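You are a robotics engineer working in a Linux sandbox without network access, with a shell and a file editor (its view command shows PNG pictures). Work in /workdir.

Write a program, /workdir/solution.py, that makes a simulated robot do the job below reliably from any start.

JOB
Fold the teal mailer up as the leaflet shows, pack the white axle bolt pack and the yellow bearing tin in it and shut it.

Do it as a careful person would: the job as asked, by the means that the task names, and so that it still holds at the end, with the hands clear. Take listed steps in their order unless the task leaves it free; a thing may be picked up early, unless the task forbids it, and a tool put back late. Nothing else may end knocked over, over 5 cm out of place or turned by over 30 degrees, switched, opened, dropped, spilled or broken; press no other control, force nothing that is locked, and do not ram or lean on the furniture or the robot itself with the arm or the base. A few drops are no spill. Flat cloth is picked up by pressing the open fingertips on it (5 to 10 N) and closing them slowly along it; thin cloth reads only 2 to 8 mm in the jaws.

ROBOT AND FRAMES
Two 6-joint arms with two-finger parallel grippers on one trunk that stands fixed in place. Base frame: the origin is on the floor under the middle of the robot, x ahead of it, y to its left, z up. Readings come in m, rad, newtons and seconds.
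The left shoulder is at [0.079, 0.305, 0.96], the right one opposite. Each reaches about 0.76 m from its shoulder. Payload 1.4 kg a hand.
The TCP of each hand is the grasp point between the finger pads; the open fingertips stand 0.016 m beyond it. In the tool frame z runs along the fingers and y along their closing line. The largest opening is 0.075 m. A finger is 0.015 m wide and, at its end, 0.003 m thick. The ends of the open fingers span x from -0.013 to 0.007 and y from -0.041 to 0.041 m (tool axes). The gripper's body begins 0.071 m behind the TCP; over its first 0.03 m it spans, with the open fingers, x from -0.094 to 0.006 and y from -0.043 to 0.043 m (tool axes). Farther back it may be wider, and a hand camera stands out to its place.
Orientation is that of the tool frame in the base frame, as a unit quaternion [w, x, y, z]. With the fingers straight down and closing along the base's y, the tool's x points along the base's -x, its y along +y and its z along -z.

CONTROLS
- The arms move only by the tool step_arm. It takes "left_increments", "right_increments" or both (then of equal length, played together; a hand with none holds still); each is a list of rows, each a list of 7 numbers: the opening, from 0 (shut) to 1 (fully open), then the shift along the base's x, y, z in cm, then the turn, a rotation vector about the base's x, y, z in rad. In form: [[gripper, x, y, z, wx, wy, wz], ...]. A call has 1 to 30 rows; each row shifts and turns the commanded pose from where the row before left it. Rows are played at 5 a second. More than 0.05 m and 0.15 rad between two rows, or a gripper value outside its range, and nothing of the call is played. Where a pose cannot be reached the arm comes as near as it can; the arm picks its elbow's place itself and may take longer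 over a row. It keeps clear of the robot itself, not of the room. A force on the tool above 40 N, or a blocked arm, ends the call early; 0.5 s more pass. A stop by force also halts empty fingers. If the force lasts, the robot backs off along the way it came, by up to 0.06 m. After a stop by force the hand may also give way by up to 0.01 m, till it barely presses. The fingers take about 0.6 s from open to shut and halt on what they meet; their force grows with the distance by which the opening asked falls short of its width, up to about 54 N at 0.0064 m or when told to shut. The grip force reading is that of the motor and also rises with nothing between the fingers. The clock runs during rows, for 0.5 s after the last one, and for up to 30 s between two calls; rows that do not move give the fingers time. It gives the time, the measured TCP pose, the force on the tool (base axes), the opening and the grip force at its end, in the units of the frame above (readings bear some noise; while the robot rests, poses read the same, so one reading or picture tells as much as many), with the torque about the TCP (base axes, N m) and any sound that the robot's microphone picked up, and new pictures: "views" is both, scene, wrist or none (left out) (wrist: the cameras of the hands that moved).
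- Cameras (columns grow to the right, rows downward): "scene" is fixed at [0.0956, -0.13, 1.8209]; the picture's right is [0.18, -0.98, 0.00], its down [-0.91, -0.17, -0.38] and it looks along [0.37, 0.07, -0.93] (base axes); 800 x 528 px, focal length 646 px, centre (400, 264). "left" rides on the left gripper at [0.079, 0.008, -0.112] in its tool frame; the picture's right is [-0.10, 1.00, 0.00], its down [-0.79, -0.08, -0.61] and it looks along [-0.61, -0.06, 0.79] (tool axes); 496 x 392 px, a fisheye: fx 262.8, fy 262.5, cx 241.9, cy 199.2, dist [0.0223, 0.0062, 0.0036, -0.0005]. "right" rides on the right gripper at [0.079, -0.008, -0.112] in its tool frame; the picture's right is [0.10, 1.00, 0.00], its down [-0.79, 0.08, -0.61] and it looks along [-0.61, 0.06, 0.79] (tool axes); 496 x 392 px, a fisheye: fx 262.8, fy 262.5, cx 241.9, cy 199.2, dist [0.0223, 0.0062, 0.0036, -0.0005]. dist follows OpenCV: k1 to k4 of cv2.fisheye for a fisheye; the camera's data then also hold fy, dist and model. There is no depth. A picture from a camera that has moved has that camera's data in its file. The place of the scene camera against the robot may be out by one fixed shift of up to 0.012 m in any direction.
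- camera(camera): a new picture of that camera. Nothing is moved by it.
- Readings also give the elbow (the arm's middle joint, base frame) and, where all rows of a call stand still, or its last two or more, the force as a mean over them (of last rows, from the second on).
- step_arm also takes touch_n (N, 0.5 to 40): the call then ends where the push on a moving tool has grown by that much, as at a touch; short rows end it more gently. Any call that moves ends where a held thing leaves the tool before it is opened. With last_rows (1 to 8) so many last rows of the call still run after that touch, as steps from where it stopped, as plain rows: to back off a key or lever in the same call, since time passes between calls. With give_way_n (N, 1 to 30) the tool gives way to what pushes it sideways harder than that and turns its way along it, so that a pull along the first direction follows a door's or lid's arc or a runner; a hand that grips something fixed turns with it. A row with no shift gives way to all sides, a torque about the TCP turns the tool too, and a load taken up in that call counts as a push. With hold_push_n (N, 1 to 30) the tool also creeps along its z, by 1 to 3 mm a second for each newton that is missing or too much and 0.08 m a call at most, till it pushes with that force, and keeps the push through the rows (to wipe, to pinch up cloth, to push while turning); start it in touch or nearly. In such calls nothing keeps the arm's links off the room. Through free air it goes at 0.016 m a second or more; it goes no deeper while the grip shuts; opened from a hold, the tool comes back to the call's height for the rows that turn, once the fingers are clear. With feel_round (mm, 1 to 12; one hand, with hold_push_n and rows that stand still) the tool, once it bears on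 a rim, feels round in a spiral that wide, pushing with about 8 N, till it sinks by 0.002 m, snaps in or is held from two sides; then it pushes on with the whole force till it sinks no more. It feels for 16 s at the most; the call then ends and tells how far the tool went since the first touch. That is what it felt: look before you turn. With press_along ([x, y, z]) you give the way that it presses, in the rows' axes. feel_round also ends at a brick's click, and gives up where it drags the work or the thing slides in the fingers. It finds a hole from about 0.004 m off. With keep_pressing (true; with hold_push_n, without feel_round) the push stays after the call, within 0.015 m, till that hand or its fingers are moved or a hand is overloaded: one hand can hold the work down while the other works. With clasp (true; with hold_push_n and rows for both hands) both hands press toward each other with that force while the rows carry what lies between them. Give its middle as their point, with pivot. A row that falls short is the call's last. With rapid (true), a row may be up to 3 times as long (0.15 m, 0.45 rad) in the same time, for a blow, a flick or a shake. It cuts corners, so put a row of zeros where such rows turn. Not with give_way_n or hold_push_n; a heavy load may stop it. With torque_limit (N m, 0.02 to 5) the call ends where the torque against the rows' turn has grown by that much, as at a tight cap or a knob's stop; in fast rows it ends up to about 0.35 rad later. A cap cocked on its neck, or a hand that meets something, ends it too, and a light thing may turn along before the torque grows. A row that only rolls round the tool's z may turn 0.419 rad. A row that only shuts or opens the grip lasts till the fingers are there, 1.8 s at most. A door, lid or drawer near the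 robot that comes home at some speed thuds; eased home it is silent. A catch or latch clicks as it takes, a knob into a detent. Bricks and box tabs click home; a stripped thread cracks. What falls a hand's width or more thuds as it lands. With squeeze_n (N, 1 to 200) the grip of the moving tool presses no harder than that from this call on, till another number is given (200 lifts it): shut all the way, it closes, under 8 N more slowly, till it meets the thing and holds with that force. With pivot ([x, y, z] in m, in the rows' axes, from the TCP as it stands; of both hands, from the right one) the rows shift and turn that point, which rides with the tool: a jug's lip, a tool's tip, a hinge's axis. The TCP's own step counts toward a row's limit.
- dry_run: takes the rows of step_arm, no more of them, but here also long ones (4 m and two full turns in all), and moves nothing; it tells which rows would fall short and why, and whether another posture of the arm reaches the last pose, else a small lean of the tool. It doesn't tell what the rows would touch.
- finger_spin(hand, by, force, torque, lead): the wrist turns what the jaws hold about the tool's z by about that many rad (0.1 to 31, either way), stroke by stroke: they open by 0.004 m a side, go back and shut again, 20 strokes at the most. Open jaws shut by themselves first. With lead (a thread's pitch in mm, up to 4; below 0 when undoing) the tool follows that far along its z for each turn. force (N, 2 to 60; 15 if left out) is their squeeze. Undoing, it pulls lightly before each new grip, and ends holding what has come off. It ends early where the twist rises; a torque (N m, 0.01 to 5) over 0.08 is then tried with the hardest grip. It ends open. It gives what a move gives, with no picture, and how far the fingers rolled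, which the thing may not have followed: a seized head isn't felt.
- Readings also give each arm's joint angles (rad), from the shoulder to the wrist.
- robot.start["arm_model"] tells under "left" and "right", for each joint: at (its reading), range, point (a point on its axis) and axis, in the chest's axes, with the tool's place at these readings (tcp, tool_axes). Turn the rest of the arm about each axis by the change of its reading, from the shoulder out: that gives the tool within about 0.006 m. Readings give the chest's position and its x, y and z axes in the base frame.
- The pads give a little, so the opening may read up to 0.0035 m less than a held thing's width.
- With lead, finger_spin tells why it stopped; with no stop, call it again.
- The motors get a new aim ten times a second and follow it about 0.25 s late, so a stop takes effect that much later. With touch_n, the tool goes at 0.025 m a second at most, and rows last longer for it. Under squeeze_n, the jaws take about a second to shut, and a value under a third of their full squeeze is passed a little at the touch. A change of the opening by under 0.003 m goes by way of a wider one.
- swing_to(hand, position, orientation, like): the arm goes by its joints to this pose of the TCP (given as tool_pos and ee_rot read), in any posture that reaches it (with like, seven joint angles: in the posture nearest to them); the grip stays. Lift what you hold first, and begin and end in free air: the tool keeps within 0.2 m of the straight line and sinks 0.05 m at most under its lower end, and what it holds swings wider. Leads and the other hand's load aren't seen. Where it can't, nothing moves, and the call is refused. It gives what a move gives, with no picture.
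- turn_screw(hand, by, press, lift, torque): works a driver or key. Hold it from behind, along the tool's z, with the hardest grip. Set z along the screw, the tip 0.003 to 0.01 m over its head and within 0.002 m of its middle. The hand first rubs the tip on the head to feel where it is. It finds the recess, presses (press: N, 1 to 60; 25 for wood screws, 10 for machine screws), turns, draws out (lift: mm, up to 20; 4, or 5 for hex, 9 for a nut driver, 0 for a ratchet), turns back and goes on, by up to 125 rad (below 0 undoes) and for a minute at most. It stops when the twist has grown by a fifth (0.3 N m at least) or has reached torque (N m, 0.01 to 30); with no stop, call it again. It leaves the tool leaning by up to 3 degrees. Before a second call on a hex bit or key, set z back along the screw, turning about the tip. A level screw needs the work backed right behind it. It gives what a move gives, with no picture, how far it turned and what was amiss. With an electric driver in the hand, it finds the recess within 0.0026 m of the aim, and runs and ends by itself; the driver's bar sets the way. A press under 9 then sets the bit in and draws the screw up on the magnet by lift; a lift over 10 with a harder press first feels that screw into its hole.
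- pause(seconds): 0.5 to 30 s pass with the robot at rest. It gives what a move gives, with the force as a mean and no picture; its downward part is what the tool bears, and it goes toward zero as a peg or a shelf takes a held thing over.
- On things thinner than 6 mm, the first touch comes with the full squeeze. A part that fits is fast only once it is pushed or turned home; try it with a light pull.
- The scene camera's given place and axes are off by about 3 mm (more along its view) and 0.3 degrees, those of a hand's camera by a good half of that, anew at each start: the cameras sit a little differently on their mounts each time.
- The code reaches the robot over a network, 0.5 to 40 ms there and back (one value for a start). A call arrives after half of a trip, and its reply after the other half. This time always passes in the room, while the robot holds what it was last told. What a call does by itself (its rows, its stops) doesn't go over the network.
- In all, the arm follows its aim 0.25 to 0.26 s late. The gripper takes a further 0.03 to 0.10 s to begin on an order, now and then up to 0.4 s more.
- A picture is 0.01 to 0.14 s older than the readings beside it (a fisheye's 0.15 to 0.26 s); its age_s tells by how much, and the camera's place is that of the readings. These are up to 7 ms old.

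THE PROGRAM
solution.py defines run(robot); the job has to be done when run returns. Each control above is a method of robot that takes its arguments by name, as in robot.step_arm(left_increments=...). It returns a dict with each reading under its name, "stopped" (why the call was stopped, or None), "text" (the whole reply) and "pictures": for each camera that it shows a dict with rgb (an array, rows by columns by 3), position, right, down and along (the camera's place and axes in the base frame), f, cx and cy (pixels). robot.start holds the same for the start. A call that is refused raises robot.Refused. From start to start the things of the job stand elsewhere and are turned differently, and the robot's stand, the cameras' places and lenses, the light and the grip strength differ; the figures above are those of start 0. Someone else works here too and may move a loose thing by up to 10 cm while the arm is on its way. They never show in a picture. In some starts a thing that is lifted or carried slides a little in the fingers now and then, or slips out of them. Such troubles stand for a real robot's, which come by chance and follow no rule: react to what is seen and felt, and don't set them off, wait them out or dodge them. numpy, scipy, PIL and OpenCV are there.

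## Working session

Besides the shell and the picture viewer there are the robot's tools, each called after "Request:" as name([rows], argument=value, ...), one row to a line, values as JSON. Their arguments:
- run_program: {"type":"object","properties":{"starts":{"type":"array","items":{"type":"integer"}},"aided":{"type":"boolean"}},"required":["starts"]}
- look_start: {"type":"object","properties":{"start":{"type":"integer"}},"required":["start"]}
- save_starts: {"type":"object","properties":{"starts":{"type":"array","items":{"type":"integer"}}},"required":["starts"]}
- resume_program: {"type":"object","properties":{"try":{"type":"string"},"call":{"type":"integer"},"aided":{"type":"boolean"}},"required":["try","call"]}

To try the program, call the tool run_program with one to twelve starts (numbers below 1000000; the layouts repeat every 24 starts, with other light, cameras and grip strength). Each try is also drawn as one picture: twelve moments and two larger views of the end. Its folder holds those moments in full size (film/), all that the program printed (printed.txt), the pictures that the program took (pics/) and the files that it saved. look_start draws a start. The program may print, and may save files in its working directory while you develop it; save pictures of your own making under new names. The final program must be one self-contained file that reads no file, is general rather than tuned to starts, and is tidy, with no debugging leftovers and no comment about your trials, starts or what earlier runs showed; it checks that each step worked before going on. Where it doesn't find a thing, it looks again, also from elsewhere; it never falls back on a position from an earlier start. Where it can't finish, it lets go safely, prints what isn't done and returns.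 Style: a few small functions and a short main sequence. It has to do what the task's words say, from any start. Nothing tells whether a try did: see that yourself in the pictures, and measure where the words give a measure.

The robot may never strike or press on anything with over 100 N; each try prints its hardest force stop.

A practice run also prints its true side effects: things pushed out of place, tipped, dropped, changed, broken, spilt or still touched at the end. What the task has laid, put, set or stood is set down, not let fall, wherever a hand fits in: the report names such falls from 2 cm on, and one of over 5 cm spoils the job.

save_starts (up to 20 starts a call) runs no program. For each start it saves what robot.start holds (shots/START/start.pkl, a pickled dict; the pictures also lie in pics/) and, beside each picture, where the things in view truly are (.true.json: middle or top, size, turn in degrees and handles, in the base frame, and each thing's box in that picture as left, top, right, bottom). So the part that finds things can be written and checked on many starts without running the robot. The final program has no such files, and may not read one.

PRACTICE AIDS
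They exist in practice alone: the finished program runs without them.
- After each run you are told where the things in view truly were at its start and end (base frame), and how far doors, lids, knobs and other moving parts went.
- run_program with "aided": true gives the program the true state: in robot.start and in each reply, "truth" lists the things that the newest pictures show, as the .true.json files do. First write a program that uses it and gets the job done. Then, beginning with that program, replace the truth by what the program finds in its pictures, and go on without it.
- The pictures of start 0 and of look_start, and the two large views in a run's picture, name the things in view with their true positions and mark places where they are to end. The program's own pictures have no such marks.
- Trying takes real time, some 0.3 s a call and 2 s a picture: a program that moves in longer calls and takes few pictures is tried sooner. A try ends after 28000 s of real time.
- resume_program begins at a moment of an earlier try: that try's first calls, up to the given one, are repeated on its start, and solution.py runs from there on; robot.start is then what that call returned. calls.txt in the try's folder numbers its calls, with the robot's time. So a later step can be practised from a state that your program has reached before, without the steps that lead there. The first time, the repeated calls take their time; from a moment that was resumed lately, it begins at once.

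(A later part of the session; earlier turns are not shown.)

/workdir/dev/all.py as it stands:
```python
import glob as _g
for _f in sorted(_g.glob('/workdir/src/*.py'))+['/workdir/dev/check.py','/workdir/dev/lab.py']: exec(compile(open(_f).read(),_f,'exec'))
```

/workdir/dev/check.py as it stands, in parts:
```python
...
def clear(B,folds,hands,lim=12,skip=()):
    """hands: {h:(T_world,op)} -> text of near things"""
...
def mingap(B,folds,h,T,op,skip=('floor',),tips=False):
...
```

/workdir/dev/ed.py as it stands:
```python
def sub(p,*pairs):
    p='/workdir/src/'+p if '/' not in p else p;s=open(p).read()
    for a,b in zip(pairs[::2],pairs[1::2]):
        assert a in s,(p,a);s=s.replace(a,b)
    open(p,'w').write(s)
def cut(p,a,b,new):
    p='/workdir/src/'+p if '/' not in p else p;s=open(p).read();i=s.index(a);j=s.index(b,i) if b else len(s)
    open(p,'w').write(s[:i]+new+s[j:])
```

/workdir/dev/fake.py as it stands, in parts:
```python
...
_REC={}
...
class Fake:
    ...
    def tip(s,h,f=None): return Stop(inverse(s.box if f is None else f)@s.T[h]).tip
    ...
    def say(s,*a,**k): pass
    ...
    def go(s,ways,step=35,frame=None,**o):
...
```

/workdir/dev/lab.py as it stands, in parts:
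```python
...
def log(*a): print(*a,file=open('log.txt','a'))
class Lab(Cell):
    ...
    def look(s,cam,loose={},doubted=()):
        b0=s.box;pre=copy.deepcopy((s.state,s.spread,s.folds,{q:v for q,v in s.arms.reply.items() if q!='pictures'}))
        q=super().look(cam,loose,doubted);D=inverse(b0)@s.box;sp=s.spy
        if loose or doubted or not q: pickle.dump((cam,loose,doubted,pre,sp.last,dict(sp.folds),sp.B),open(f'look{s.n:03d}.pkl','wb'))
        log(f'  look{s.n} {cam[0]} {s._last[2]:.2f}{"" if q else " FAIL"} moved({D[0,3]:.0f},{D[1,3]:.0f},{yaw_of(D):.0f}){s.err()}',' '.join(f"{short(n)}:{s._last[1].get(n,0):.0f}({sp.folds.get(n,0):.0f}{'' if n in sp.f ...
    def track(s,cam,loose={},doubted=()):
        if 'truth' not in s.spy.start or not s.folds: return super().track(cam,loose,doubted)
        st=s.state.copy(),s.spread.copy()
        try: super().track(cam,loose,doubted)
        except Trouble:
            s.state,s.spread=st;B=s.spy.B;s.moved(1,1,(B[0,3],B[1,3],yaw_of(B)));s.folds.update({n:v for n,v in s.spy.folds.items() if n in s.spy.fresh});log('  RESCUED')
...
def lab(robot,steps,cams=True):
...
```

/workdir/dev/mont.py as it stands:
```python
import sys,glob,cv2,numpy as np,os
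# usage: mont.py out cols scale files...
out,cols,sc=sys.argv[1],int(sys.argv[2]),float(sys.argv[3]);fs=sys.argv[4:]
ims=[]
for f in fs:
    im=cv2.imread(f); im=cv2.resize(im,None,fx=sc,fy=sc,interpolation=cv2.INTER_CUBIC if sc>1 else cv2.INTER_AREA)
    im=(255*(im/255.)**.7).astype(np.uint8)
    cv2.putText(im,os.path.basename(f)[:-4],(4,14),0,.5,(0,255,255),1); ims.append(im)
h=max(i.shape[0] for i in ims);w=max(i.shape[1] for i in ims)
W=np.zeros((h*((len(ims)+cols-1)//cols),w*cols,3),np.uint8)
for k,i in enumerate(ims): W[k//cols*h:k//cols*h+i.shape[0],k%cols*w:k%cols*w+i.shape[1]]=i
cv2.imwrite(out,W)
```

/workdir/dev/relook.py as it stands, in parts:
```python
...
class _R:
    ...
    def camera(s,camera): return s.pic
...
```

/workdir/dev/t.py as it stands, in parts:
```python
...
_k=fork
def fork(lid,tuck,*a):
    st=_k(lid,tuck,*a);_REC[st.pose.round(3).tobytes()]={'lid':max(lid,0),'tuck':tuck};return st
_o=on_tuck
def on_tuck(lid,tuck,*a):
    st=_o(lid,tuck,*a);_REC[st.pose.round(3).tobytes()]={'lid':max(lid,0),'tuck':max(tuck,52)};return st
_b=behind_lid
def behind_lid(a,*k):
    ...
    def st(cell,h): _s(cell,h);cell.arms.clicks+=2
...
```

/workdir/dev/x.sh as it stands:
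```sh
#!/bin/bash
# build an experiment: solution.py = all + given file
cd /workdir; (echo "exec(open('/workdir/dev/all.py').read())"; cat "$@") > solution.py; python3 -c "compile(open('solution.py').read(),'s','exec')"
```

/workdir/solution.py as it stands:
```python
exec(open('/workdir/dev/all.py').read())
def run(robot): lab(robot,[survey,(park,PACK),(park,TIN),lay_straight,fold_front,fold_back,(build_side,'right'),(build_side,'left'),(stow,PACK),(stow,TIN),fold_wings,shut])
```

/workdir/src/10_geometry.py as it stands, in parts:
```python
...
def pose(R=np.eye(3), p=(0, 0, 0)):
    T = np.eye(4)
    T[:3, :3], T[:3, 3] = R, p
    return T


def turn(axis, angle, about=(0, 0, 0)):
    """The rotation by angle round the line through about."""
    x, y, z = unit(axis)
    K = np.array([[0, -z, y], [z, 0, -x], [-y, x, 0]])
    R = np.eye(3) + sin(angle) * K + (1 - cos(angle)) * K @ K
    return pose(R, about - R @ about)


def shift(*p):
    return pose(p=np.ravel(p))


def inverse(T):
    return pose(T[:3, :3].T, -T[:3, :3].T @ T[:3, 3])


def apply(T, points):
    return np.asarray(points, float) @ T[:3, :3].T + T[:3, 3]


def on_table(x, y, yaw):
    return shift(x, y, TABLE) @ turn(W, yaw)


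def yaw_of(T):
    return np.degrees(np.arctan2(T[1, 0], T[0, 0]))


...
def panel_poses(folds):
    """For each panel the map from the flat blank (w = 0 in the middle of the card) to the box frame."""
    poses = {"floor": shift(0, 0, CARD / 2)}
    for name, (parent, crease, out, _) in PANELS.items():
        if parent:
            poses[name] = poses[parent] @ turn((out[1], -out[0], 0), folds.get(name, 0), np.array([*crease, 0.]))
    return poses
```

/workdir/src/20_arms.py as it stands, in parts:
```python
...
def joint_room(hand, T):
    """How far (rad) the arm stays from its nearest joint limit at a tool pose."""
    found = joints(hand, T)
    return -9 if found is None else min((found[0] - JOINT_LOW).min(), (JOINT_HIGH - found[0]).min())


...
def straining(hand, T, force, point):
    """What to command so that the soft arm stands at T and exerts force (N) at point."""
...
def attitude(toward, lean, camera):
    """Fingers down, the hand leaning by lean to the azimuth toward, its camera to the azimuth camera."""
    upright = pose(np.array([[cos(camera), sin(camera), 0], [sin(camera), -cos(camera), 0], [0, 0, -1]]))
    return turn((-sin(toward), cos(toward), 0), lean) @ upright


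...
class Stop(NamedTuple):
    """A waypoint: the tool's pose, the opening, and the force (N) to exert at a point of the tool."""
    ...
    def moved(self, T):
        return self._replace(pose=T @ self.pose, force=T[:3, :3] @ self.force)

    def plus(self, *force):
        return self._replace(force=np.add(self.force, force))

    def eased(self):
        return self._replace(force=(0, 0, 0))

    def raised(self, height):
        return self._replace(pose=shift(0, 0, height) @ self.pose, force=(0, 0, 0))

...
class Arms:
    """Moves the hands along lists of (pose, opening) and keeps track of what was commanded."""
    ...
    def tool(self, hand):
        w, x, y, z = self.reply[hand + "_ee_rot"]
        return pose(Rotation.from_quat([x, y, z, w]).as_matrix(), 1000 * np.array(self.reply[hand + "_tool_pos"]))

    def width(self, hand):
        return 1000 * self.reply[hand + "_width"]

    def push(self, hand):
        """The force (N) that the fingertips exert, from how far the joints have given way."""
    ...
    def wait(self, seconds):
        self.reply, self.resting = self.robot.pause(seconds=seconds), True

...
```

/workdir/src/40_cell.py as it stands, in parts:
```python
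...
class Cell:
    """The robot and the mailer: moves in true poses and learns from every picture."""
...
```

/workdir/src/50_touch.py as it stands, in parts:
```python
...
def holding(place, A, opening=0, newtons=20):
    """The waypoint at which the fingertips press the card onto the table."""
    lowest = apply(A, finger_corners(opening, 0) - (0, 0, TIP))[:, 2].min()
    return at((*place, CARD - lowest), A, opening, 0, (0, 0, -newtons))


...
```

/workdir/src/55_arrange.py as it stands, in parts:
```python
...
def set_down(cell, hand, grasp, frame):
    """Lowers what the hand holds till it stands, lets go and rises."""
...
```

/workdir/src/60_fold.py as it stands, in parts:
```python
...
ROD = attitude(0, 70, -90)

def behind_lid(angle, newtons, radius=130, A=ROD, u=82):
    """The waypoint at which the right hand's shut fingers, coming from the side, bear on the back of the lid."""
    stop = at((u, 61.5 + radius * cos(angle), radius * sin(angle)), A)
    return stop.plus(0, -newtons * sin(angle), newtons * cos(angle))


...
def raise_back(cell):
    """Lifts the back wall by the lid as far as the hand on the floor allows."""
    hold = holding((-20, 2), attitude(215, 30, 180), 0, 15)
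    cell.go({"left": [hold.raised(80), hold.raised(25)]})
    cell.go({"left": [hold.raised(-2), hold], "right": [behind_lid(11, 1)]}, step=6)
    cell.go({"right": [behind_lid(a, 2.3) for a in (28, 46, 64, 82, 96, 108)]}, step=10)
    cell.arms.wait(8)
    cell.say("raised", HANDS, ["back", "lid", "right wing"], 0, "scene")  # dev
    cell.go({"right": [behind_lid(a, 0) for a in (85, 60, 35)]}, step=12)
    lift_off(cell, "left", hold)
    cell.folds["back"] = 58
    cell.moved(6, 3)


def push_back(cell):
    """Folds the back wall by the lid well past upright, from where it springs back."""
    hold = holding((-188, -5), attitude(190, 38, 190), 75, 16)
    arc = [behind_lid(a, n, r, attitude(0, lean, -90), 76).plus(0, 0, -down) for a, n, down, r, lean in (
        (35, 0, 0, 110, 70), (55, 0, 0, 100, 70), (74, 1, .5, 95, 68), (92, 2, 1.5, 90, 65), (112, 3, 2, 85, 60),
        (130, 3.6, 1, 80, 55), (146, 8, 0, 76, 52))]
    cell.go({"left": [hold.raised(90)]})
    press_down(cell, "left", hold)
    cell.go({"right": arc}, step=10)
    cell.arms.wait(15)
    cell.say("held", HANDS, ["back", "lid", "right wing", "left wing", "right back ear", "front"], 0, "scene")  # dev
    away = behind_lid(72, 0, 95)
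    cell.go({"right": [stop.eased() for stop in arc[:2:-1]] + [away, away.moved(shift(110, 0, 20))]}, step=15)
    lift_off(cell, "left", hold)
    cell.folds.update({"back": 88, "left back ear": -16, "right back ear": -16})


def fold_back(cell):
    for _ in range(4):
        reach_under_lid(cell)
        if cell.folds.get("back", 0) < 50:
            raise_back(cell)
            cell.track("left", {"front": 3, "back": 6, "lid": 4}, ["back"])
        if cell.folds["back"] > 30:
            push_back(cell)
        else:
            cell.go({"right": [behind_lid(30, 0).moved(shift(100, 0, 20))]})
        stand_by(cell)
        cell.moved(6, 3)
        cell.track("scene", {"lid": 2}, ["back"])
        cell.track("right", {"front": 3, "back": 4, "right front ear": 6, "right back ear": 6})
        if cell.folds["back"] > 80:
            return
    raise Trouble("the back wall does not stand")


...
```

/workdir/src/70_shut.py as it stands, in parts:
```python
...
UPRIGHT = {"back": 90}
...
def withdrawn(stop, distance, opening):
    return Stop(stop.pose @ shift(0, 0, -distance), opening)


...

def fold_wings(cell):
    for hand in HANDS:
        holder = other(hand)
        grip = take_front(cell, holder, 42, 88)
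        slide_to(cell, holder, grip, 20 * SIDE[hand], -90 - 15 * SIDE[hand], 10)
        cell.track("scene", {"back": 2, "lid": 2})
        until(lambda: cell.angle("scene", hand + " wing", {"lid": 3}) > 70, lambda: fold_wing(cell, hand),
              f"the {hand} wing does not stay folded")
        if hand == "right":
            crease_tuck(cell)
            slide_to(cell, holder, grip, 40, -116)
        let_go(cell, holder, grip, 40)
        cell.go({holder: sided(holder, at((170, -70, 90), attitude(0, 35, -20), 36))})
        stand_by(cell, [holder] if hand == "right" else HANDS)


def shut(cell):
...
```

```bash
cd /workdir; cat > /tmp/r.py <<'E'
exec(open('/workdir/dev/all.py').read())
import itertools
res=[]
B=on_table(398,25,-107);B2=on_table(428,25,-107)
f={'front':90,'back':106,'lid':9}
for v,toward,lean,cam in itertools.product((0,8,16),(180,200,215,230,250,270),(10,18,26,34),(120,150,180,210,240,270)):
    h=holding((-10,v),attitude(toward,lean,cam),0,15)
    r=min(joint_room('left',straining('left',q.pose,q.force,apply(q.pose,q.point))) for q in (h.moved(B),h.moved(B2),h.raised(80).moved(B2)))
    if r<.15: continue
    g=mingap(B,f,'left',B@h.pose,0,skip=('floor','left outer','left top','left inner'))
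    res.append((round(g[0]),g[1],v,toward,lean,cam,round(r,2)))
for r in sorted(res)[::-1][:14]: print(r)
E
python3 /tmp/r.py
```

```text
(8, 'front', 8, 270, 26, 180, np.float64(0.93))
(6, 'front', 0, 250, 26, 180, np.float64(0.91))
(5, 'front', 16, 250, 34, 180, np.float64(0.88))
(5, 'front', 0, 270, 26, 180, np.float64(0.94))
(3, 'lid', 8, 250, 26, 180, np.float64(0.9))
(3, 'front', 16, 270, 34, 180, np.float64(0.91))
(2, 'lid', 8, 230, 34, 180, np.float64(0.86))
(1, 'front', 16, 270, 26, 180, np.float64(0.92))
(0, 'lid', 0, 270, 26, 210, np.float64(1.1))
(0, 'front', 8, 270, 34, 180, np.float64(0.92))
(0, 'front', 8, 250, 34, 180, np.float64(0.85))
(0, 'front', 0, 270, 34, 180, np.float64(0.91))
(0, 'front', 0, 250, 34, 180, np.float64(0.81))
(-1, 'tuck arm', 0, 250, 26, 210, np.float64(1.04))
```

```bash
cd /workdir; cat > /tmp/e.py <<'E'
exec(open('dev/ed.py').read())
sub('60_fold.py','holding((-20, 2), attitude(215, 30, 180), 0, 15)','holding((-10, 9), attitude(268, 26, 180), 0, 15)','(28, 46, 64, 82, 96, 108)','(28, 46, 64, 82, 95, 104)','cell.folds["back"] = 58','cell.folds["back"] = 54',
'''def behind_lid(angle, newtons, radius=130, A=ROD, u=82):''','''def behind_lid(angle, newtons, radius=130, A=ROD, u=82, rub=0):''',
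'''    return stop.plus(0, -newtons * sin(angle), newtons * cos(angle))''','''    return stop.plus(*apply(turn(U, angle), (0, -rub, newtons)))''',
'''    arc = [behind_lid(a, n, r, attitude(0, lean, -90), 76).plus(0, 0, -down) for a, n, down, r, lean in (
        (35, 0, 0, 110, 70), (55, 0, 0, 100, 70), (74, 1, .5, 95, 68), (92, 2, 1.5, 90, 65), (112, 3, 2, 85, 60),
        (130, 3.6, 1, 80, 55), (146, 8, 0, 76, 52))]''','''    arc = [behind_lid(a, n, r, attitude(0, lean, -90), 76, rub) for a, n, rub, r, lean in (
        (35, 0, 0, 125, 70), (55, 0, 0, 122, 70), (74, 1, .8, 116, 68), (90, 2, 1.8, 108, 65), (104, 2.7, 2.4, 98, 62),
        (118, 3.2, 2.6, 87, 58), (132, 4, 2, 78, 55), (146, 8, 0, 76, 52))]''',
'''    """Folds the back wall by the lid well past upright, from where it springs back."""''','''    """Folds the back wall well past upright, from where it springs back; rubbing down the lid keeps the mailer put."""''',
'if cell.folds.get("back", 0) < 50:','if cell.folds.get("back", 0) < 45:')
E
python3 /tmp/e.py; for e in 220 328; do python3 dev/t.py $e | grep "_back\|reach_under\|pinch\|tuck_in\|pry\|push_front" | grep -v "^nudge" | cut -c1-220; done
```

```text
push_front:40 (60) [l front 8 @9f-2]
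reach_under_lid:112 (78) [r table 7 @1body]
reach_under_lid:114 (79) [r table 7 @0body]
raise_back:127 (88) [l front 4 @1body]
raise_back:128 (94) [l front 4 @0body] [r right wing -1 @1f-2] [hands 18 @5]
raise_back:131 (97) [l front 4 @0body] [r right wing -1 @2f-1]
raise_back:132 (99) [l front 4 @0body]
push_back:145 (111) [r back 6 @7f-1] [r right wing -1 @4f-1]
push_back:149 (118) [r back 6 @0f-1]
push_front:40 (60) [l front 8 @9f-2]
reach_under_lid:112 (78) [r table 7 @1body]
reach_under_lid:114 (79) [r table 7 @0body]
raise_back:127 (88) [l front 4 @1body]
raise_back:128 (94) [l front 4 @0body] [r right wing -1 @1f-2] [hands 18 @5]
raise_back:131 (97) [l front 4 @0body] [r right wing -1 @2f-1]
raise_back:132 (99) [l front 4 @0body]
push_back:145 (111) [r back 6 @7f-1] [r right wing -1 @4f-1]
push_back:149 (118) [r back 6 @0f-1]
```

```bash
cd /workdir; cat > src/90_main.py <<'E'


# ---------------------------------------------------------------- the job

STEPS = (
    ("find the mailer", survey),
    ("set the pack aside", park, PACK),
    ("set the tin aside", park, TIN),
    ("lay the blank straight", lay_straight),
    ("fold the front wall", fold_front),
    ("fold the back wall", fold_back),
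    ("fold the right ears and wall", build_side, "right"),
    ("fold the left ears and wall", build_side, "left"),
    ("pack the axle bolt pack", stow, PACK),
    ("pack the bearing tin", stow, TIN),
    ("fold the wings and the tuck flap", fold_wings),
    ("shut the lid", shut),
)


def give_up(cell):
    """Sets down what is carried, lets go of the card and lifts the hands clear."""
    if cell.load:
        set_down(cell, *cell.load, TOP)
    for hand in HANDS:
        free = Stop(cell.tool(hand), min(JAW, cell.arms.width(hand) + 25))
        cell.go({hand: [free, free, free, withdrawn(free, 70, free.opening)]}, frame=np.eye(4), squeeze_n=200)


def run(robot):
    cell = Cell(Arms(robot))
    for done, (_, step, *details) in enumerate(STEPS):
        try:
            step(cell, *details)
        except (Trouble, robot.Refused) as trouble:
            print(f"Stopped: {trouble}. Not done:", "; ".join(name for name, *_ in STEPS[done:]))
            return give_up(cell)
    print("The mailer is folded, packed and shut.")
E
cat > dev/build.py <<'E'
import glob,re
s=''.join(open(f).read() for f in sorted(glob.glob('/workdir/src/*.py')))
s='\n'.join(l for l in s.split('\n') if not l.endswith('# dev'))
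s=re.sub(r'\n{4,}','\n\n\n',s)
compile(s,'s','exec');open('/workdir/solution.py','w').write(s);print(s.count('\n'),'lines; longest',max(map(len,s.split('\n'))))
E
python3 - <<'E'
exec(open('dev/ed.py').read())
sub('60_fold.py','holding((-10, 9),','holding((-28, 9),')
E
cat > dev/full.py <<'E'
def run(robot):
    steps=[s[1:] for s in STEPS]
    lab(robot,steps[-1:] if robot.start['time']>0 else steps)
E
dev/x.sh dev/full.py; python3 dev/t.py 220 | grep "raise_back"; grep -n "^34[6-9]\|^350" runs/050_start4/calls.txt
```

```text
raise_back:127 (88) [l front 4 @1body]
raise_back:128 (94) [l front 4 @0body] [r right wing -1 @1f-2] [hands 23 @5]
raise_back:131 (97) [l front 4 @0body] [r right wing -1 @2f-1]
raise_back:132 (99) [l front 4 @0body]
346:346 640.2 s step_arm
347:347 641.5 s step_arm
348:348 642.6 s pause
349:349 642.7 s camera
350:350 645.6 s step_arm
```

Request:
resume_program(try="050_start4", call=348, aided=true)

```text
start 4: the program ran to its end; ended at 686 s after 26 calls; force stops 0; side effects: none; picture: runs/051_start4/film.png
truly, at the start (base frame, m): teal mailer middle [0.408, -0.007, 0.741], turned -87.0 degrees; white axle bolt pack middle [0.44, -0.298, 0.751], turned -17.0 degrees; teal mailer inside top [0.412, -0.006, 0.743], turned -87.0 degrees; yellow bearing tin middle [0.468, 0.393, 0.75], turned 156.0 degrees; teal mailer right front ear middle [0.325, -0.133, 0.741], turned to -0.0 degrees (shut 90.0, open 0.0); teal mailer left inner wall middle [0.398, 0.186, 0.741], turned to 0.0 degrees (shut 90.0, open 0.0); teal mailer front wall middle [0.318, -0.011, 0.741], turned to 0.0 degrees (shut 90.0, open 0.0); teal mailer left wall top middle [0.4, 0.154, 0.741], turned to 0.0 degrees (shut 90.0, open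 0.0); teal mailer left front ear middle [0.313, 0.111, 0.741], turned to -0.0 degrees (shut 90.0, open 0.0); teal mailer left outer wall middle [0.402, 0.121, 0.741], turned to 0.0 degrees (shut 90.0, open 0.0); teal mailer right outer wall middle [0.415, -0.134, 0.741], turned to 0.0 degrees (shut 90.0, open 0.0); teal mailer right wall top middle [0.417, -0.167, 0.741], turned to 0.0 degrees (shut 90.0, open 0.0); teal mailer right inner wall middle [0.418, -0.199, 0.741], turned to 0.0 degrees (shut 90.0, open 0.0); teal mailer left back ear middle [0.492, 0.12, 0.741], turned to 0.0 degrees (shut 90.0, open 0.0); teal mailer right back ear middle [0.504, -0.124, 0.741], turned to 0.0 degrees (shut 90.0, open 0.0); teal mailer back wall middle [0.499, -0.002, 0.741], turned to -0.0 degrees (shut 90.0, open 0.0)
truly, at the end (base frame, m): teal mailer middle [0.354, 0.02, 0.741], turned -109.0 degrees; white axle bolt pack middle [0.353, -0.015, 0.754], turned -18.0 degrees; teal mailer inside top [0.358, 0.019, 0.743], turned -109.0 degrees; yellow bearing tin middle [0.371, 0.053, 0.753], turned 119.0 degrees; teal mailer right lid wing middle [0.334, -0.064, 0.84], turned to 92.0 degrees (shut 90.0, open 0.0); teal mailer right wall top middle [0.324, -0.07, 0.8], turned to 91.1 degrees (shut 90.0, open 0.0); teal mailer right front ear middle [0.29, -0.059, 0.77], turned to 89.5 degrees (shut 90.0, open 0.0); teal mailer right outer wall middle [0.322, -0.073, 0.771], turned to 89.5 degrees (shut 90.0, open 0.0); teal mailer right inner wall middle [0.325, -0.067, 0.771], turned to 88.2 degrees (shut 90.0, open 0.0); teal mailer right back ear middle [0.355, -0.081, 0.769], turned to 89.6 degrees (shut 90.0, open 0.0); teal mailer left lid wing middle [0.389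, 0.099, 0.84], turned to 92.8 degrees (shut 90.0, open 0.0); teal mailer tuck flap middle [0.327, 0.029, 0.888], turned to 85.6 degrees (shut 90.0, open 0.0); teal mailer left wall top middle [0.384, 0.11, 0.801], turned to 89.2 degrees (shut 90.0, open 0.0); teal mailer lid middle [0.38, 0.011, 0.851], turned to 31.7 degrees (shut 90.0, open 0.0); teal mailer left outer wall middle [0.385, 0.113, 0.771], turned to 89.5 degrees (shut 90.0, open 0.0); teal mailer left inner wall middle [0.383, 0.107, 0.772], turned to 90.1 degrees (shut 90.0, open 0.0)
truly, parts that move: teal mailer right front ear turns from 90 (shut) to 0 (open) degrees: -0 at the start, -22.6 to 163.1 on the way, 89.5 at the end; teal mailer left inner wall turns from 90 (shut) to 0 (open) degrees: 0 at the start, 0 to 110.5 on the way, 90.1 at the end; teal mailer front wall turns from 90 (shut) to 0 (open) degrees: 0 at the start, 0 to 144.4 on the way, 88.5 at the end; teal mailer left wall top turns from 90 (shut) to 0 (open) degrees: 0 at the start, -0.3 to 98.8 on the way, 89.2 at the end; teal mailer left front ear turns from 90 (shut) to 0 (open) degrees: -0 at the start, -22.6 to 165.7 on the way, 89.5 at the end; teal mailer left outer wall turns from 90 (shut) to 0 (open) degrees: 0 at the start, 0 to 90.5 on the way, 89.5 at the end; teal mailer right outer wall turns from 90 (shut) to 0 (open) degrees: 0 at the start, -0.1 to 90.5 on the way, 89.5 at the end; teal mailer right wall top turns from 90 (shut) to 0 (open) degrees: 0 at the start, -0.1 to 98.5 on the way, 91.1 at the end
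FAILED in shut Trouble('the lid does not stay shut')
```

```bash
cd /workdir; cut -c1-150 runs/051_start4/log.txt | head -20; ls runs/051_start4/pics | head -30
```

```text
resumed 347
== shut from call 347 place [ 396.   39. -116.]
  look348 r 0.90 moved(-0,1,-0) box(-0,-4,-0) back:90(90?) lid:2(1) tuck:54(51)
#350 t644 entry: r[33,47,217] w75 F[-2,4,1] box(-0,-4,-0) tuck=51 lid=1 back=90 front~88 lw=93 rw=92
#352 t647 half: r[30,10,188] w75 F[-1,0,-3] box(-0,-4,-0) tuck=70 lid=13 back=90 front~88 lw=93 rw=92
#354 t649 pressed: r[31,12,168] w75 F[-1,3,-6] box(-0,-4,-0) tuck=107 lid=15 back=90 front~88 lw=93 rw=92
#356 t651 forked: r[30,13,161] w48 F[-1,0,-5] box(-0,-4,-0) tuck=124 lid=11 back=91 front~88 lw=93 rw=92
#358 t654 pinched: r[34,47,142] w28 F[2,-3,-3] box(0,-11,-1) tuck=148 lid=4 back=91 front~88 lw=93 rw=92
#358 t654 push [ 0.9 -0.6 -1.2] [ 3. -1. -6.]:
#360 t657 in: r[25,-19,106] w30 F[-3,0,-5] box(-6,-23,-1) tuck=149 lid=55 back=91 front=88 lw=93 rw=92
#362 t660 upright: r[23,-11,95] w57 F[-2,1,-7] box(-7,-25,-2) tuck=125 lid=59 back=91 front=88 lw=93 rw=92
#364 t662 down: r[24,-8,96] w57 F[-8,4,-20] box(-7,-25,-2) tuck=124 lid=57 back=91 front=88 lw=93 rw=92
#367 t680 shut: r[29,-48,136] w56 F[-1,-1,1] box(-3,-35,-2) tuck=95 lid=36 back~91 front=88 lw=93 rw=92
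#370 t683 end: box(36,-30,7) rfe=90 li=90 front~88 lt=89 lfe~90 lo=90 ro=90 rt=91 ri=88 lbe~90 rbe=90 back~91 lw=93 lid=32 tuck=86 rw=92
  look371 r 0.28 FAIL moved(0,0,0) box(36,-30,7) lid:43(32) front:89(88?)
  look373 r 0.91 moved(-1,2,-0) box(-0,-5,0) lid:32(32) front:89(88?)
Traceback (most recent call last):
  File "/workdir/dev/lab.py", line 85, in lab
    log(f'== {f.__name__}',*[getattr(x,'name',x) for x in a],'from call',c.base+len(c.spy.log),'place',c.place.round());f(c,*a);c.snap();c.save()
                                                                                                                        ~^^^^^^
396_right.json
396_right.png
398_right.json
398_right.png
400_right.json
400_right.png
402_right.json
402_right.png
404_right.json
404_right.png
406_right.json
406_right.png
408_right.json
408_right.png
410_right.json
410_right.png
412_right.json
412_right.png
416_right.json
416_right.png
419_scene.json
419_scene.png
420_right.json
420_right.png
421_scene.json
421_scene.png
422_right.json
422_right.png
```

```bash
cd /workdir; cd runs/051_start4/pics; python3 ../../../dev/mont.py /tmp/m.png 3 0.85 398_right.png 400_right.png 402_right.png 404_right.png 406_right.png 408_right.png
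```

```text
(no output)
```

View /tmp/m.png

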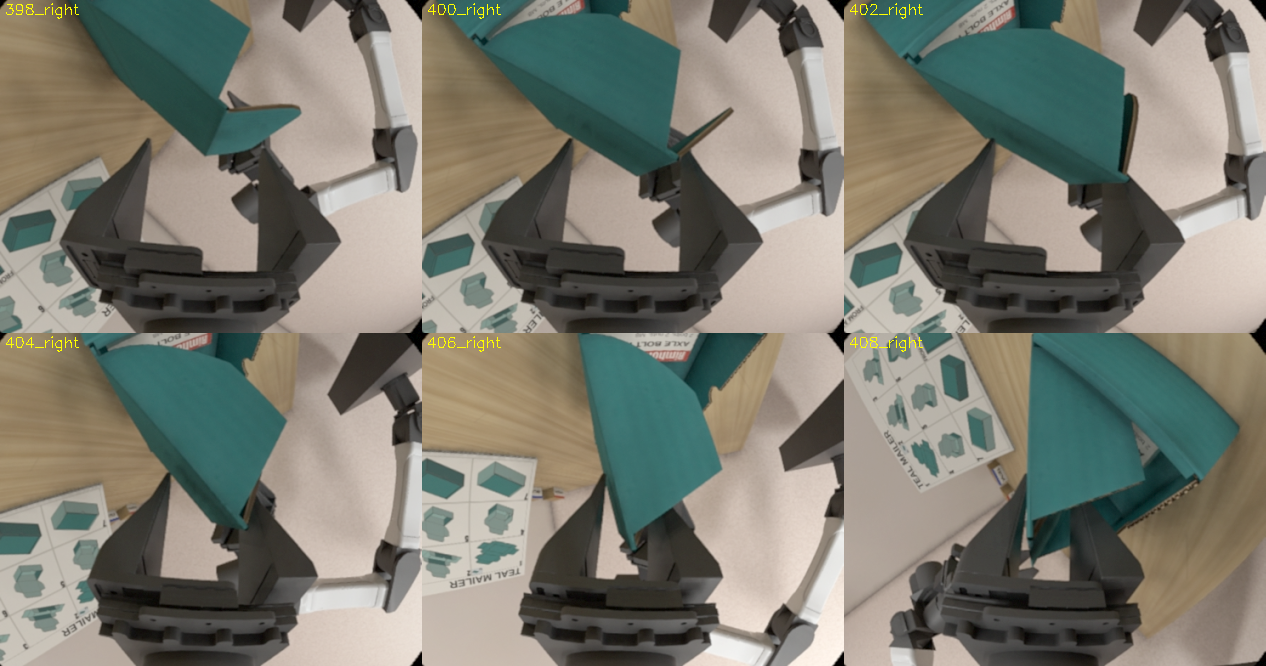

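```bash
cd /workdir; cat > /tmp/e.py <<'E'
exec(open('dev/ed.py').read())
cut('70_shut.py','def fork(','def fold_wings(','''def fork(lid, tuck, finger, back=0, down=0, opening=None, lean=48, tilt=None):
    """The waypoint astride the crease between lid and tuck flap: fingertip 1 lies on the flap, or -1 on the lid."""
    poses = panel_poses({**UPRIGHT, "lid": lid, "tuck": tuck})
    tips = {-1: apply(poses["lid"], (35, 206, -CARD / 2)), 1: apply(poses["tuck"], (35, 274, -CARD / 2))}
    opening = opening or np.linalg.norm(tips[1] - tips[-1])
    A = turn(U, max(-52, lid + tuck / 2 - 90) if tilt is None else tilt) @ attitude(0, lean, 0)
    stop = at(tips[finger], A, opening, finger, (0, back, -down))
    return stop._replace(pose=stop.pose @ shift(-6, 0, 0), point=(6, *stop.point[1:]))


def pinch_corner(cell):
    """Presses the tuck flap down past square, then pinches it against the lid."""
    names = ["tuck", "lid", "back", "front"]  # dev
    entry = fork(-3, 42, 1, opening=JAW)
    cell.go({"right": [entry.moved(shift(110, 0, 10)), entry]})
    stages = ((3, 54, -.3, .5), (7, 62, .2, 2), (8, 70, 1, 3.7), (8, 80, 1.8, 5.3), (8, 90, 2.6, 6.8), (8, 100, 2.6, 6.8))
    cell.go({"right": [fork(lid, tuck, 1, back, down, JAW) for lid, tuck, back, down in stages]}, step=6)
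    cell.say("pressed", ["right"], names, 1, "right")  # dev
    cell.go({"right": [fork(8, 100, 1, 2.2, 6.3, opening) for opening in (68, 61, 54, 48)]}, step=8)
    cell.say("forked", ["right"], names, 1, "right")  # dev
    cell.go({"right": [fork(10, 108, 1, 1, 4), fork(12, 114, 1, 0, 2)]}, step=8)
    cell.say("pinched", ["right"], names, 1, "right")  # dev
    cell.say(f"push {(inverse(cell.box)[:3, :3] @ cell.arms.push('right')).round(1)} {(cell.tip('right') - fork(12, 114, 1).tip).round()}", [])  # dev


def tuck_in(cell):
    names = ["tuck", "lid", "back", "front", "left wing", "right wing"]  # dev
    cell.go({"right": [fork(lid, 114, 1, 0, 2, lean=lean) for lid, lean in ((22, 46), (36, 42), (50, 38), (62, 34), (72, 30))]}, step=16)
    cell.say("in", ["right"], names, 1, "right")  # dev
    cell.go({"right": [fork(74, 100, -1, 0, 3, 47, 28, 20), fork(78, 100, -1, 0, 3.5, 56, 25, 0)]}, step=12)
    cell.say("upright", ["right"], names, -1, "right")  # dev
    stop = fork(90, 90, -1, 0, 7, 56, 25, -8)
    cell.go({"right": [stop, stop]}, step=6)
    cell.say("down", ["right"], names, -1, "right")  # dev
    cell.arms.wait(15)
    cell.go({"right": [stop.eased(), stop.raised(70)]}, step=10)
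    cell.folds.update(lid=90, tuck=90)
    cell.say("shut", ["right"], names, 0, "right")  # dev


''')
s=open('/workdir/dev/t.py').read()
i=s.index('_o=on_tuck');j=s.index('_b=behind_lid')
s=s[:i]+s[j:]
s=s.replace("def fork(lid,tuck,*a):\n    st=_k(lid,tuck,*a);_REC[st.pose.round(3).tobytes()]={'lid':max(lid,0),'tuck':tuck}","def fork(lid,tuck,*a,**k):\n    st=_k(lid,tuck,*a,**k);_REC[st.pose.round(3).tobytes()]={'lid':max(lid,0),'tuck':max(tuck,52)}")
open('/workdir/dev/t.py','w').write(s)
E
python3 /tmp/e.py; for e in 220 328; do python3 dev/t.py $e | grep "pinch\|tuck_in" | cut -c1-220; done; dev/x.sh dev/full.py
```

```text
(no output)
```

Request:
resume_program(try="050_start4", call=348, aided=true)

```text
start 4: the program ran to its end; ended at 682 s after 23 calls; force stops 0; side effects: none; picture: runs/052_start4/film.png
truly, at the start (base frame, m): teal mailer middle [0.408, -0.007, 0.741], turned -87.0 degrees; white axle bolt pack middle [0.44, -0.298, 0.751], turned -17.0 degrees; teal mailer inside top [0.412, -0.006, 0.743], turned -87.0 degrees; yellow bearing tin middle [0.468, 0.393, 0.75], turned 156.0 degrees; teal mailer right front ear middle [0.325, -0.133, 0.741], turned to -0.0 degrees (shut 90.0, open 0.0); teal mailer left inner wall middle [0.398, 0.186, 0.741], turned to 0.0 degrees (shut 90.0, open 0.0); teal mailer front wall middle [0.318, -0.011, 0.741], turned to 0.0 degrees (shut 90.0, open 0.0); teal mailer left wall top middle [0.4, 0.154, 0.741], turned to 0.0 degrees (shut 90.0, open 0.0); teal mailer left front ear middle [0.313, 0.111, 0.741], turned to -0.0 degrees (shut 90.0, open 0.0); teal mailer left outer wall middle [0.402, 0.121, 0.741], turned to 0.0 degrees (shut 90.0, open 0.0); teal mailer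 right outer wall middle [0.415, -0.134, 0.741], turned to 0.0 degrees (shut 90.0, open 0.0); teal mailer right wall top middle [0.417, -0.167, 0.741], turned to 0.0 degrees (shut 90.0, open 0.0); teal mailer right inner wall middle [0.418, -0.199, 0.741], turned to 0.0 degrees (shut 90.0, open 0.0); teal mailer left back ear middle [0.492, 0.12, 0.741], turned to 0.0 degrees (shut 90.0, open 0.0); teal mailer right back ear middle [0.504, -0.124, 0.741], turned to 0.0 degrees (shut 90.0, open 0.0); teal mailer back wall middle [0.499, -0.002, 0.741], turned to -0.0 degrees (shut 90.0, open 0.0)
truly, at the end (base frame, m): teal mailer middle [0.301, 0.116, 0.741], turned -148.0 degrees; white axle bolt pack middle [0.278, 0.088, 0.754], turned -57.0 degrees; teal mailer inside top [0.303, 0.113, 0.743], turned -148.0 degrees; yellow bearing tin middle [0.333, 0.128, 0.753], turned 80.0 degrees; teal mailer left lid wing middle [0.381, 0.151, 0.846], turned to 92.9 degrees (shut 90.0, open 0.0); teal mailer left wall top middle [0.381, 0.167, 0.801], turned to 89.2 degrees (shut 90.0, open 0.0); teal mailer left outer wall middle [0.384, 0.169, 0.771], turned to 89.5 degrees (shut 90.0, open 0.0); teal mailer left inner wall middle [0.378, 0.165, 0.772], turned to 90.1 degrees (shut 90.0, open 0.0); teal mailer right lid wing middle [0.235, 0.059, 0.846], turned to 92.0 degrees (shut 90.0, open 0.0); teal mailer tuck flap middle [0.291, 0.132, 0.914], turned to 50.0 degrees (shut 90.0, open 0.0); teal mailer lid middle [0.319, 0.088, 0.854], turned to 24.9 degrees (shut 90.0, open 0.0); teal mailer right wall top middle [0.22, 0.066, 0.8], turned to 91.1 degrees (shut 90.0, open 0.0); teal mailer right outer wall middle [0.217, 0.064, 0.771], turned to 89.5 degrees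 (shut 90.0, open 0.0); teal mailer back wall middle [0.333, 0.065, 0.771], turned to 91.3 degrees (shut 90.0, open 0.0); teal mailer right inner wall middle [0.223, 0.068, 0.771], turned to 88.2 degrees (shut 90.0, open 0.0); teal mailer front wall middle [0.268, 0.169, 0.771], turned to 88.5 degrees (shut 90.0, open 0.0)
truly, parts that move: teal mailer right front ear turns from 90 (shut) to 0 (open) degrees: -0 at the start, -0 to -0 on the way, -0 at the end; teal mailer left inner wall turns from 90 (shut) to 0 (open) degrees: 0 at the start, 0 to 90.1 on the way, 90.1 at the end; teal mailer front wall turns from 90 (shut) to 0 (open) degrees: 0 at the start, 0 to 88.5 on the way, 88.5 at the end; teal mailer left wall top turns from 90 (shut) to 0 (open) degrees: 0 at the start, 0 to 89.2 on the way, 89.2 at the end; teal mailer left front ear turns from 90 (shut) to 0 (open) degrees: -0 at the start, -0 to 89.5 on the way, 89.5 at the end; teal mailer left outer wall turns from 90 (shut) to 0 (open) degrees: 0 at the start, 0 to 89.5 on the way, 89.5 at the end; teal mailer right outer wall turns from 90 (shut) to 0 (open) degrees: 0 at the start, 0 to 89.5 on the way, 89.5 at the end; teal mailer right wall top turns from 90 (shut) to 0 (open) degrees: 0 at the start, 0 to 91.2 on the way, 91.1 at the end
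FAILED in shut Trouble('the lid does not stay shut')
```

```bash
cd /workdir; cut -c1-150 runs/052_start4/log.txt | head -14
```

```text
resumed 348
== shut from call 348 place [ 396.   39. -116.]
  look349 r 0.91 moved(0,0,-0) box(-0,-4,0) back:90(90?) lid:1(1) tuck:53(51)
#352 t649 pressed: r[36,34,142] w75 F[-1,0,-1] box(2,-17,-5) tuck=51 lid=9 back=91 front=88
#354 t650 forked: r[40,30,140] w48 F[1,-2,0] box(1,-25,-8) tuck=51 lid=5 back=91 front=88
#356 t651 pinched: r[36,9,152] w43 F[3,-4,0] box(-3,-39,-13) tuck=51 lid=6 back=91 front=88
#356 t651 push [-0.2 -0.2  0.1] [  6.   1. -11.]:
#358 t654 in: r[24,-51,80] w43 F[-1,-1,-5] box(-17,-86,-26) tuck=50 lid=52 back=91 front=88 lw=93 rw=92
#360 t657 upright: r[35,-23,76] w56 F[-2,0,-1] box(-24,-116,-30) tuck=50 lid=27 back=91 front~88 lw=93 rw=92
#362 t659 down: r[43,-28,54] w56 F[-2,1,-4] box(-27,-120,-32) tuck=50 lid=25 back=91 front~88 lw=93 rw=92
#365 t677 shut: r[32,-54,136] w56 F[0,0,1] box(-27,-120,-32) tuck=50 lid=25 back=91 front~88 lw=93 rw=92
#368 t680 end: box(-27,-120,-32) rfe~90 li=90 front~88 lt=89 lfe~90 lo=90 ro=90 rt=91 ri=88 lbe~90 rbe=90 back=91 lw=93 lid=25 tuck=50 rw=92
  look369 r 0.00 FAIL moved(0,0,-0) box(-27,-120,-32) lid:48(25) front:90(88)
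  look371 r 0.78 moved(-2,-3,0) box(4,-0,0) lid:10(25) front:89(88)
```

```bash
cd /workdir; cat >> dev/lab.py <<'E'
def probe(c,tag,panel,finger,hand='right',names=('lid','tuck','back')):
    """where a fingertip truly is in a panel's frame, by the hand's camera"""
    st=c.state.copy(),c.spread.copy(),dict(c.folds)
    c.spy.camera(camera=hand);sp=c.spy;c.folds.update({n:sp.folds[n] for n in names if n in sp.fresh});c.moved(1,.5,(sp.B[0,3],sp.B[1,3],yaw_of(sp.B)))
    pt=lambda: apply(inverse(c.box@panel_poses(c.folds)[panel])@c.tool(hand),(6,finger*c.arms.width(hand)/2,TIP)).round().astype(int).tolist()
    a=pt();c.spread[PART[hand],PART[hand]]+=np.diag([.3,.3,.3,1,1,1,4,4,4,0,0,0])**2
    q=Cell.look(c,hand,{n:.5 for n in names})
    log(f"#{c.base+len(sp.log)} {tag}: believed {a} seen {pt()} {c._last[2]:.2f} w{c.arms.width(hand):.0f} push {(inverse(c.box)[:3,:3]@c.arms.push(hand)).round(1)}",' '.join(f"{n}={sp.folds[n]:.0f}" for n in names))
    c.state,c.spread,c.folds=st
E
cat > dev/e20.py <<'E'
def test(cell):
    cell.track("right", {"back": 3, "lid": 4, "tuck": 5})
    entry = fork(-3, 42, 1, opening=JAW)
    cell.go({"right": [entry.moved(shift(110, 0, 10)), entry]})
    probe(cell,'entry','tuck',1)
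    stages = ((3, 54, -.3, .5), (7, 62, .2, 2), (8, 70, 1, 3.7), (8, 80, 1.8, 5.3))
    for lid, tuck, back, down in stages:
        cell.go({"right": [fork(lid, tuck, 1, back, down, JAW)]}, step=6)
        probe(cell,f'{lid} {tuck}','tuck',1)
def run(robot): lab(robot,[test])
E
dev/x.sh dev/e20.py
```

```text
(no output)
```

Request:
resume_program(try="050_start4", call=348, aided=true)

```text
start 4: the program ran to its end; ended at 656 s after 21 calls; force stops 0; side effects: mailer lid is still touched; mailer flap is still touched; picture: runs/053_start4/film.png
truly, at the start (base frame, m): teal mailer middle [0.408, -0.007, 0.741], turned -87.0 degrees; white axle bolt pack middle [0.44, -0.298, 0.751], turned -17.0 degrees; teal mailer inside top [0.412, -0.006, 0.743], turned -87.0 degrees; yellow bearing tin middle [0.468, 0.393, 0.75], turned 156.0 degrees; teal mailer right front ear middle [0.325, -0.133, 0.741], turned to -0.0 degrees (shut 90.0, open 0.0); teal mailer left inner wall middle [0.398, 0.186, 0.741], turned to 0.0 degrees (shut 90.0, open 0.0); teal mailer front wall middle [0.318, -0.011, 0.741], turned to 0.0 degrees (shut 90.0, open 0.0); teal mailer left wall top middle [0.4, 0.154, 0.741], turned to 0.0 degrees (shut 90.0, open 0.0); teal mailer left front ear middle [0.313, 0.111, 0.741], turned to -0.0 degrees (shut 90.0, open 0.0); teal mailer left outer wall middle [0.402, 0.121, 0.741], turned to 0.0 degrees (shut 90.0, open 0.0); teal mailer right outer wall middle [0.415, -0.134, 0.741], turned to 0.0 degrees (shut 90.0, open 0.0); teal mailer right wall top middle [0.417, -0.167, 0.741], turned to 0.0 degrees (shut 90.0, open 0.0); teal mailer right inner wall middle [0.418, -0.199, 0.741], turned to 0.0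 degrees (shut 90.0, open 0.0); teal mailer left back ear middle [0.492, 0.12, 0.741], turned to 0.0 degrees (shut 90.0, open 0.0); teal mailer right back ear middle [0.504, -0.124, 0.741], turned to 0.0 degrees (shut 90.0, open 0.0); teal mailer back wall middle [0.499, -0.002, 0.741], turned to -0.0 degrees (shut 90.0, open 0.0)
truly, at the end (base frame, m): teal mailer middle [0.393, 0.041, 0.741], turned -116.0 degrees; white axle bolt pack middle [0.385, 0.007, 0.754], turned -25.0 degrees; teal mailer inside top [0.397, 0.039, 0.743], turned -116.0 degrees; yellow bearing tin middle [0.409, 0.069, 0.753], turned 111.0 degrees; teal mailer lid middle [0.43, 0.023, 0.857], turned to 16.9 degrees (shut 90.0, open 0.0); teal mailer right lid wing middle [0.373, -0.045, 0.852], turned to 92.3 degrees (shut 90.0, open 0.0); teal mailer tuck flap middle [0.391, 0.042, 0.923], turned to 52.5 degrees (shut 90.0, open 0.0); teal mailer left lid wing middle [0.449, 0.109, 0.852], turned to 93.1 degrees (shut 90.0, open 0.0); teal mailer left wall top middle [0.435, 0.126, 0.801], turned to 89.2 degrees (shut 90.0, open 0.0); teal mailer right wall top middle [0.351, -0.044, 0.8], turned to 91.1 degrees (shut 90.0, open 0.0); teal mailer left outer wall middle [0.437, 0.129, 0.771], turned to 89.5 degrees (shut 90.0, open 0.0); teal mailer back wall middle [0.448, 0.014, 0.771], turned to 91.3 degrees (shut 90.0, open 0.0); teal mailer left inner wall middle [0.433, 0.123, 0.772], turned to 90.1 degrees (shut 90.0, open 0.0); teal mailer right inner wall middle [0.353, -0.041, 0.771], turned to 88.2 degrees (shut 90.0, open 0.0); teal mailer right outer wall middle [0.349, -0.047, 0.771], turned to 89.5 degrees (shut 90.0, open 0.0); teal mailer front wall middle [0.337,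 0.069, 0.771], turned to 88.5 degrees (shut 90.0, open 0.0)
truly, parts that move: teal mailer right front ear turns from 90 (shut) to 0 (open) degrees: -0 at the start, -0 to -0 on the way, -0 at the end; teal mailer left inner wall turns from 90 (shut) to 0 (open) degrees: 0 at the start, 0 to 90.1 on the way, 90.1 at the end; teal mailer front wall turns from 90 (shut) to 0 (open) degrees: 0 at the start, 0 to 88.5 on the way, 88.5 at the end; teal mailer left wall top turns from 90 (shut) to 0 (open) degrees: 0 at the start, 0 to 89.2 on the way, 89.2 at the end; teal mailer left front ear turns from 90 (shut) to 0 (open) degrees: -0 at the start, -0 to 89.5 on the way, 89.5 at the end; teal mailer left outer wall turns from 90 (shut) to 0 (open) degrees: 0 at the start, 0 to 89.5 on the way, 89.5 at the end; teal mailer right outer wall turns from 90 (shut) to 0 (open) degrees: 0 at the start, 0 to 89.5 on the way, 89.5 at the end; teal mailer right wall top turns from 90 (shut) to 0 (open) degrees: 0 at the start, 0 to 91.2 on the way, 91.1 at the end
done 370
```

```bash
cd /workdir; cut -c1-150 runs/053_start4/log.txt | head -14; cd runs/053_start4; python3 ../../dev/mont.py /tmp/m.png 3 0.8 fit*.jpg
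```

```text
resumed 349
== test from call 349 place [ 397.   39. -116.]
  look350 r 0.90 moved(0,0,-0) box(-0,-4,0) back:91(90?) lid:1(1) tuck:53(51)
#354 entry: believed [35, 266, -20] seen [37, 266, -17] 0.89 w75 push [-2.6  1.6 -1.8] lid=1 tuck=51 back=90
#358 3 54: believed [36, 270, -6] seen [37, 269, -4] 0.86 w75 push [-2.8  0.8 -1.5] lid=4 tuck=51 back=90
#362 7 62: believed [35, 260, -6] seen [36, 260, -4] 0.83 w75 push [-2.4  0.4 -2.4] lid=11 tuck=55 back=90
#366 8 70: believed [34, 250, -5] seen [35, 250, -4] 0.85 w75 push [-1.3  0.  -3.2] lid=14 tuck=55 back=91
#370 8 80: believed [33, 238, -4] seen [36, 239, -3] 0.85 w75 push [-0.5 -0.2 -4.3] lid=17 tuck=52 back=91
```

View /tmp/m.png

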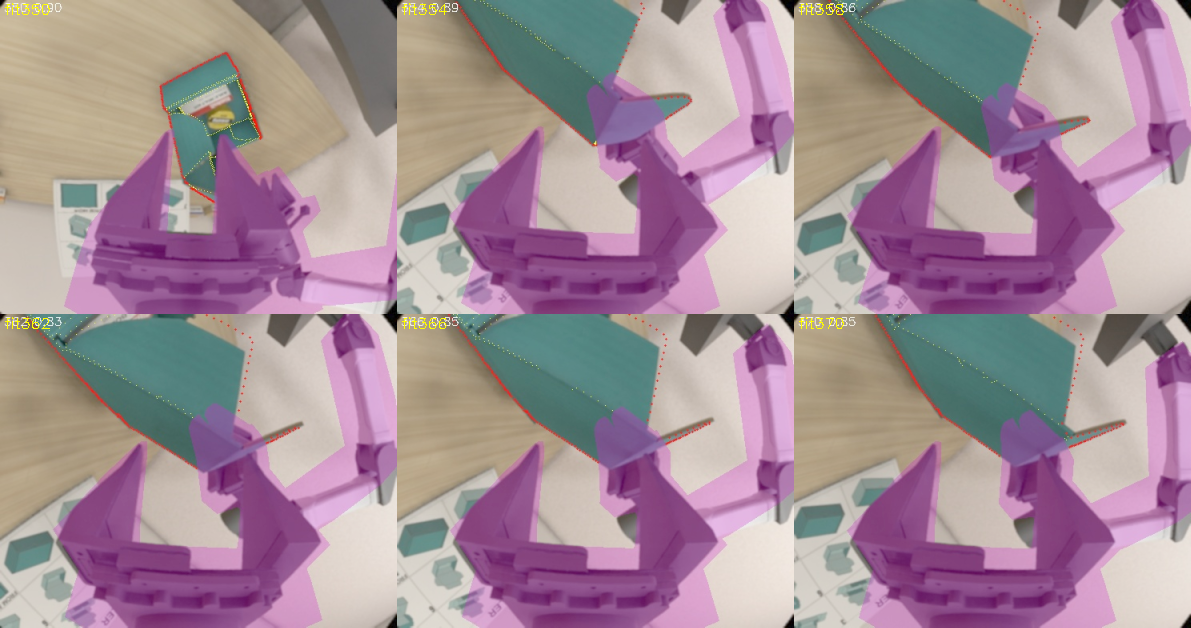

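```bash
cd /workdir; python3 - <<'E'
exec(open('dev/ed.py').read())
sub('70_shut.py','(35, 206, -CARD / 2)','(35, 204, -CARD / 2)','(35, 274, -CARD / 2)','(35, 280, -CARD / 2)')
E
cat > dev/e20.py <<'E'
def test(cell):
    cell.track("right", {"back": 3, "lid": 4, "tuck": 5})
    entry = fork(-2, 44, 1, opening=JAW)
    cell.go({"right": [entry.moved(shift(110, 0, 10)), entry]})
    probe(cell,'entry','tuck',1)
    stages = ((3, 52, -.3, 0), (12, 58, -.4, 1), (20, 66, 0, 2.4), (21, 75, 1.1, 3.8), (17, 86, 2.2, 5.2), (11, 100, 2.4, 5.8))
    for lid, tuck, back, down in stages:
        cell.go({"right": [fork(lid, tuck, 1, back, down, JAW)]}, step=6)
        probe(cell,f'{lid} {tuck}','tuck',1)
    cell.go({"right": [fork(11, 100, 1, 2.2, 5.6, opening) for opening in (69, 63, 57, 51)]}, step=8)
    probe(cell,'forked','tuck',1);probe(cell,'forked','lid',-1)
    cell.go({"right": [fork(11, 108, 1, 1, 4), fork(12, 114, 1, 0, 2)]}, step=8)
    probe(cell,'pinched','tuck',1);probe(cell,'pinched','lid',-1)
    cell.go({"right": [fork(lid, 114, 1, 0, 2, lean=lean) for lid, lean in ((22, 46), (36, 42), (50, 38))]}, step=16)
    probe(cell,'50','tuck',1);probe(cell,'50','lid',-1)
def run(robot): lab(robot,[test])
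E
dev/x.sh dev/e20.py
```

```text
(no output)
```

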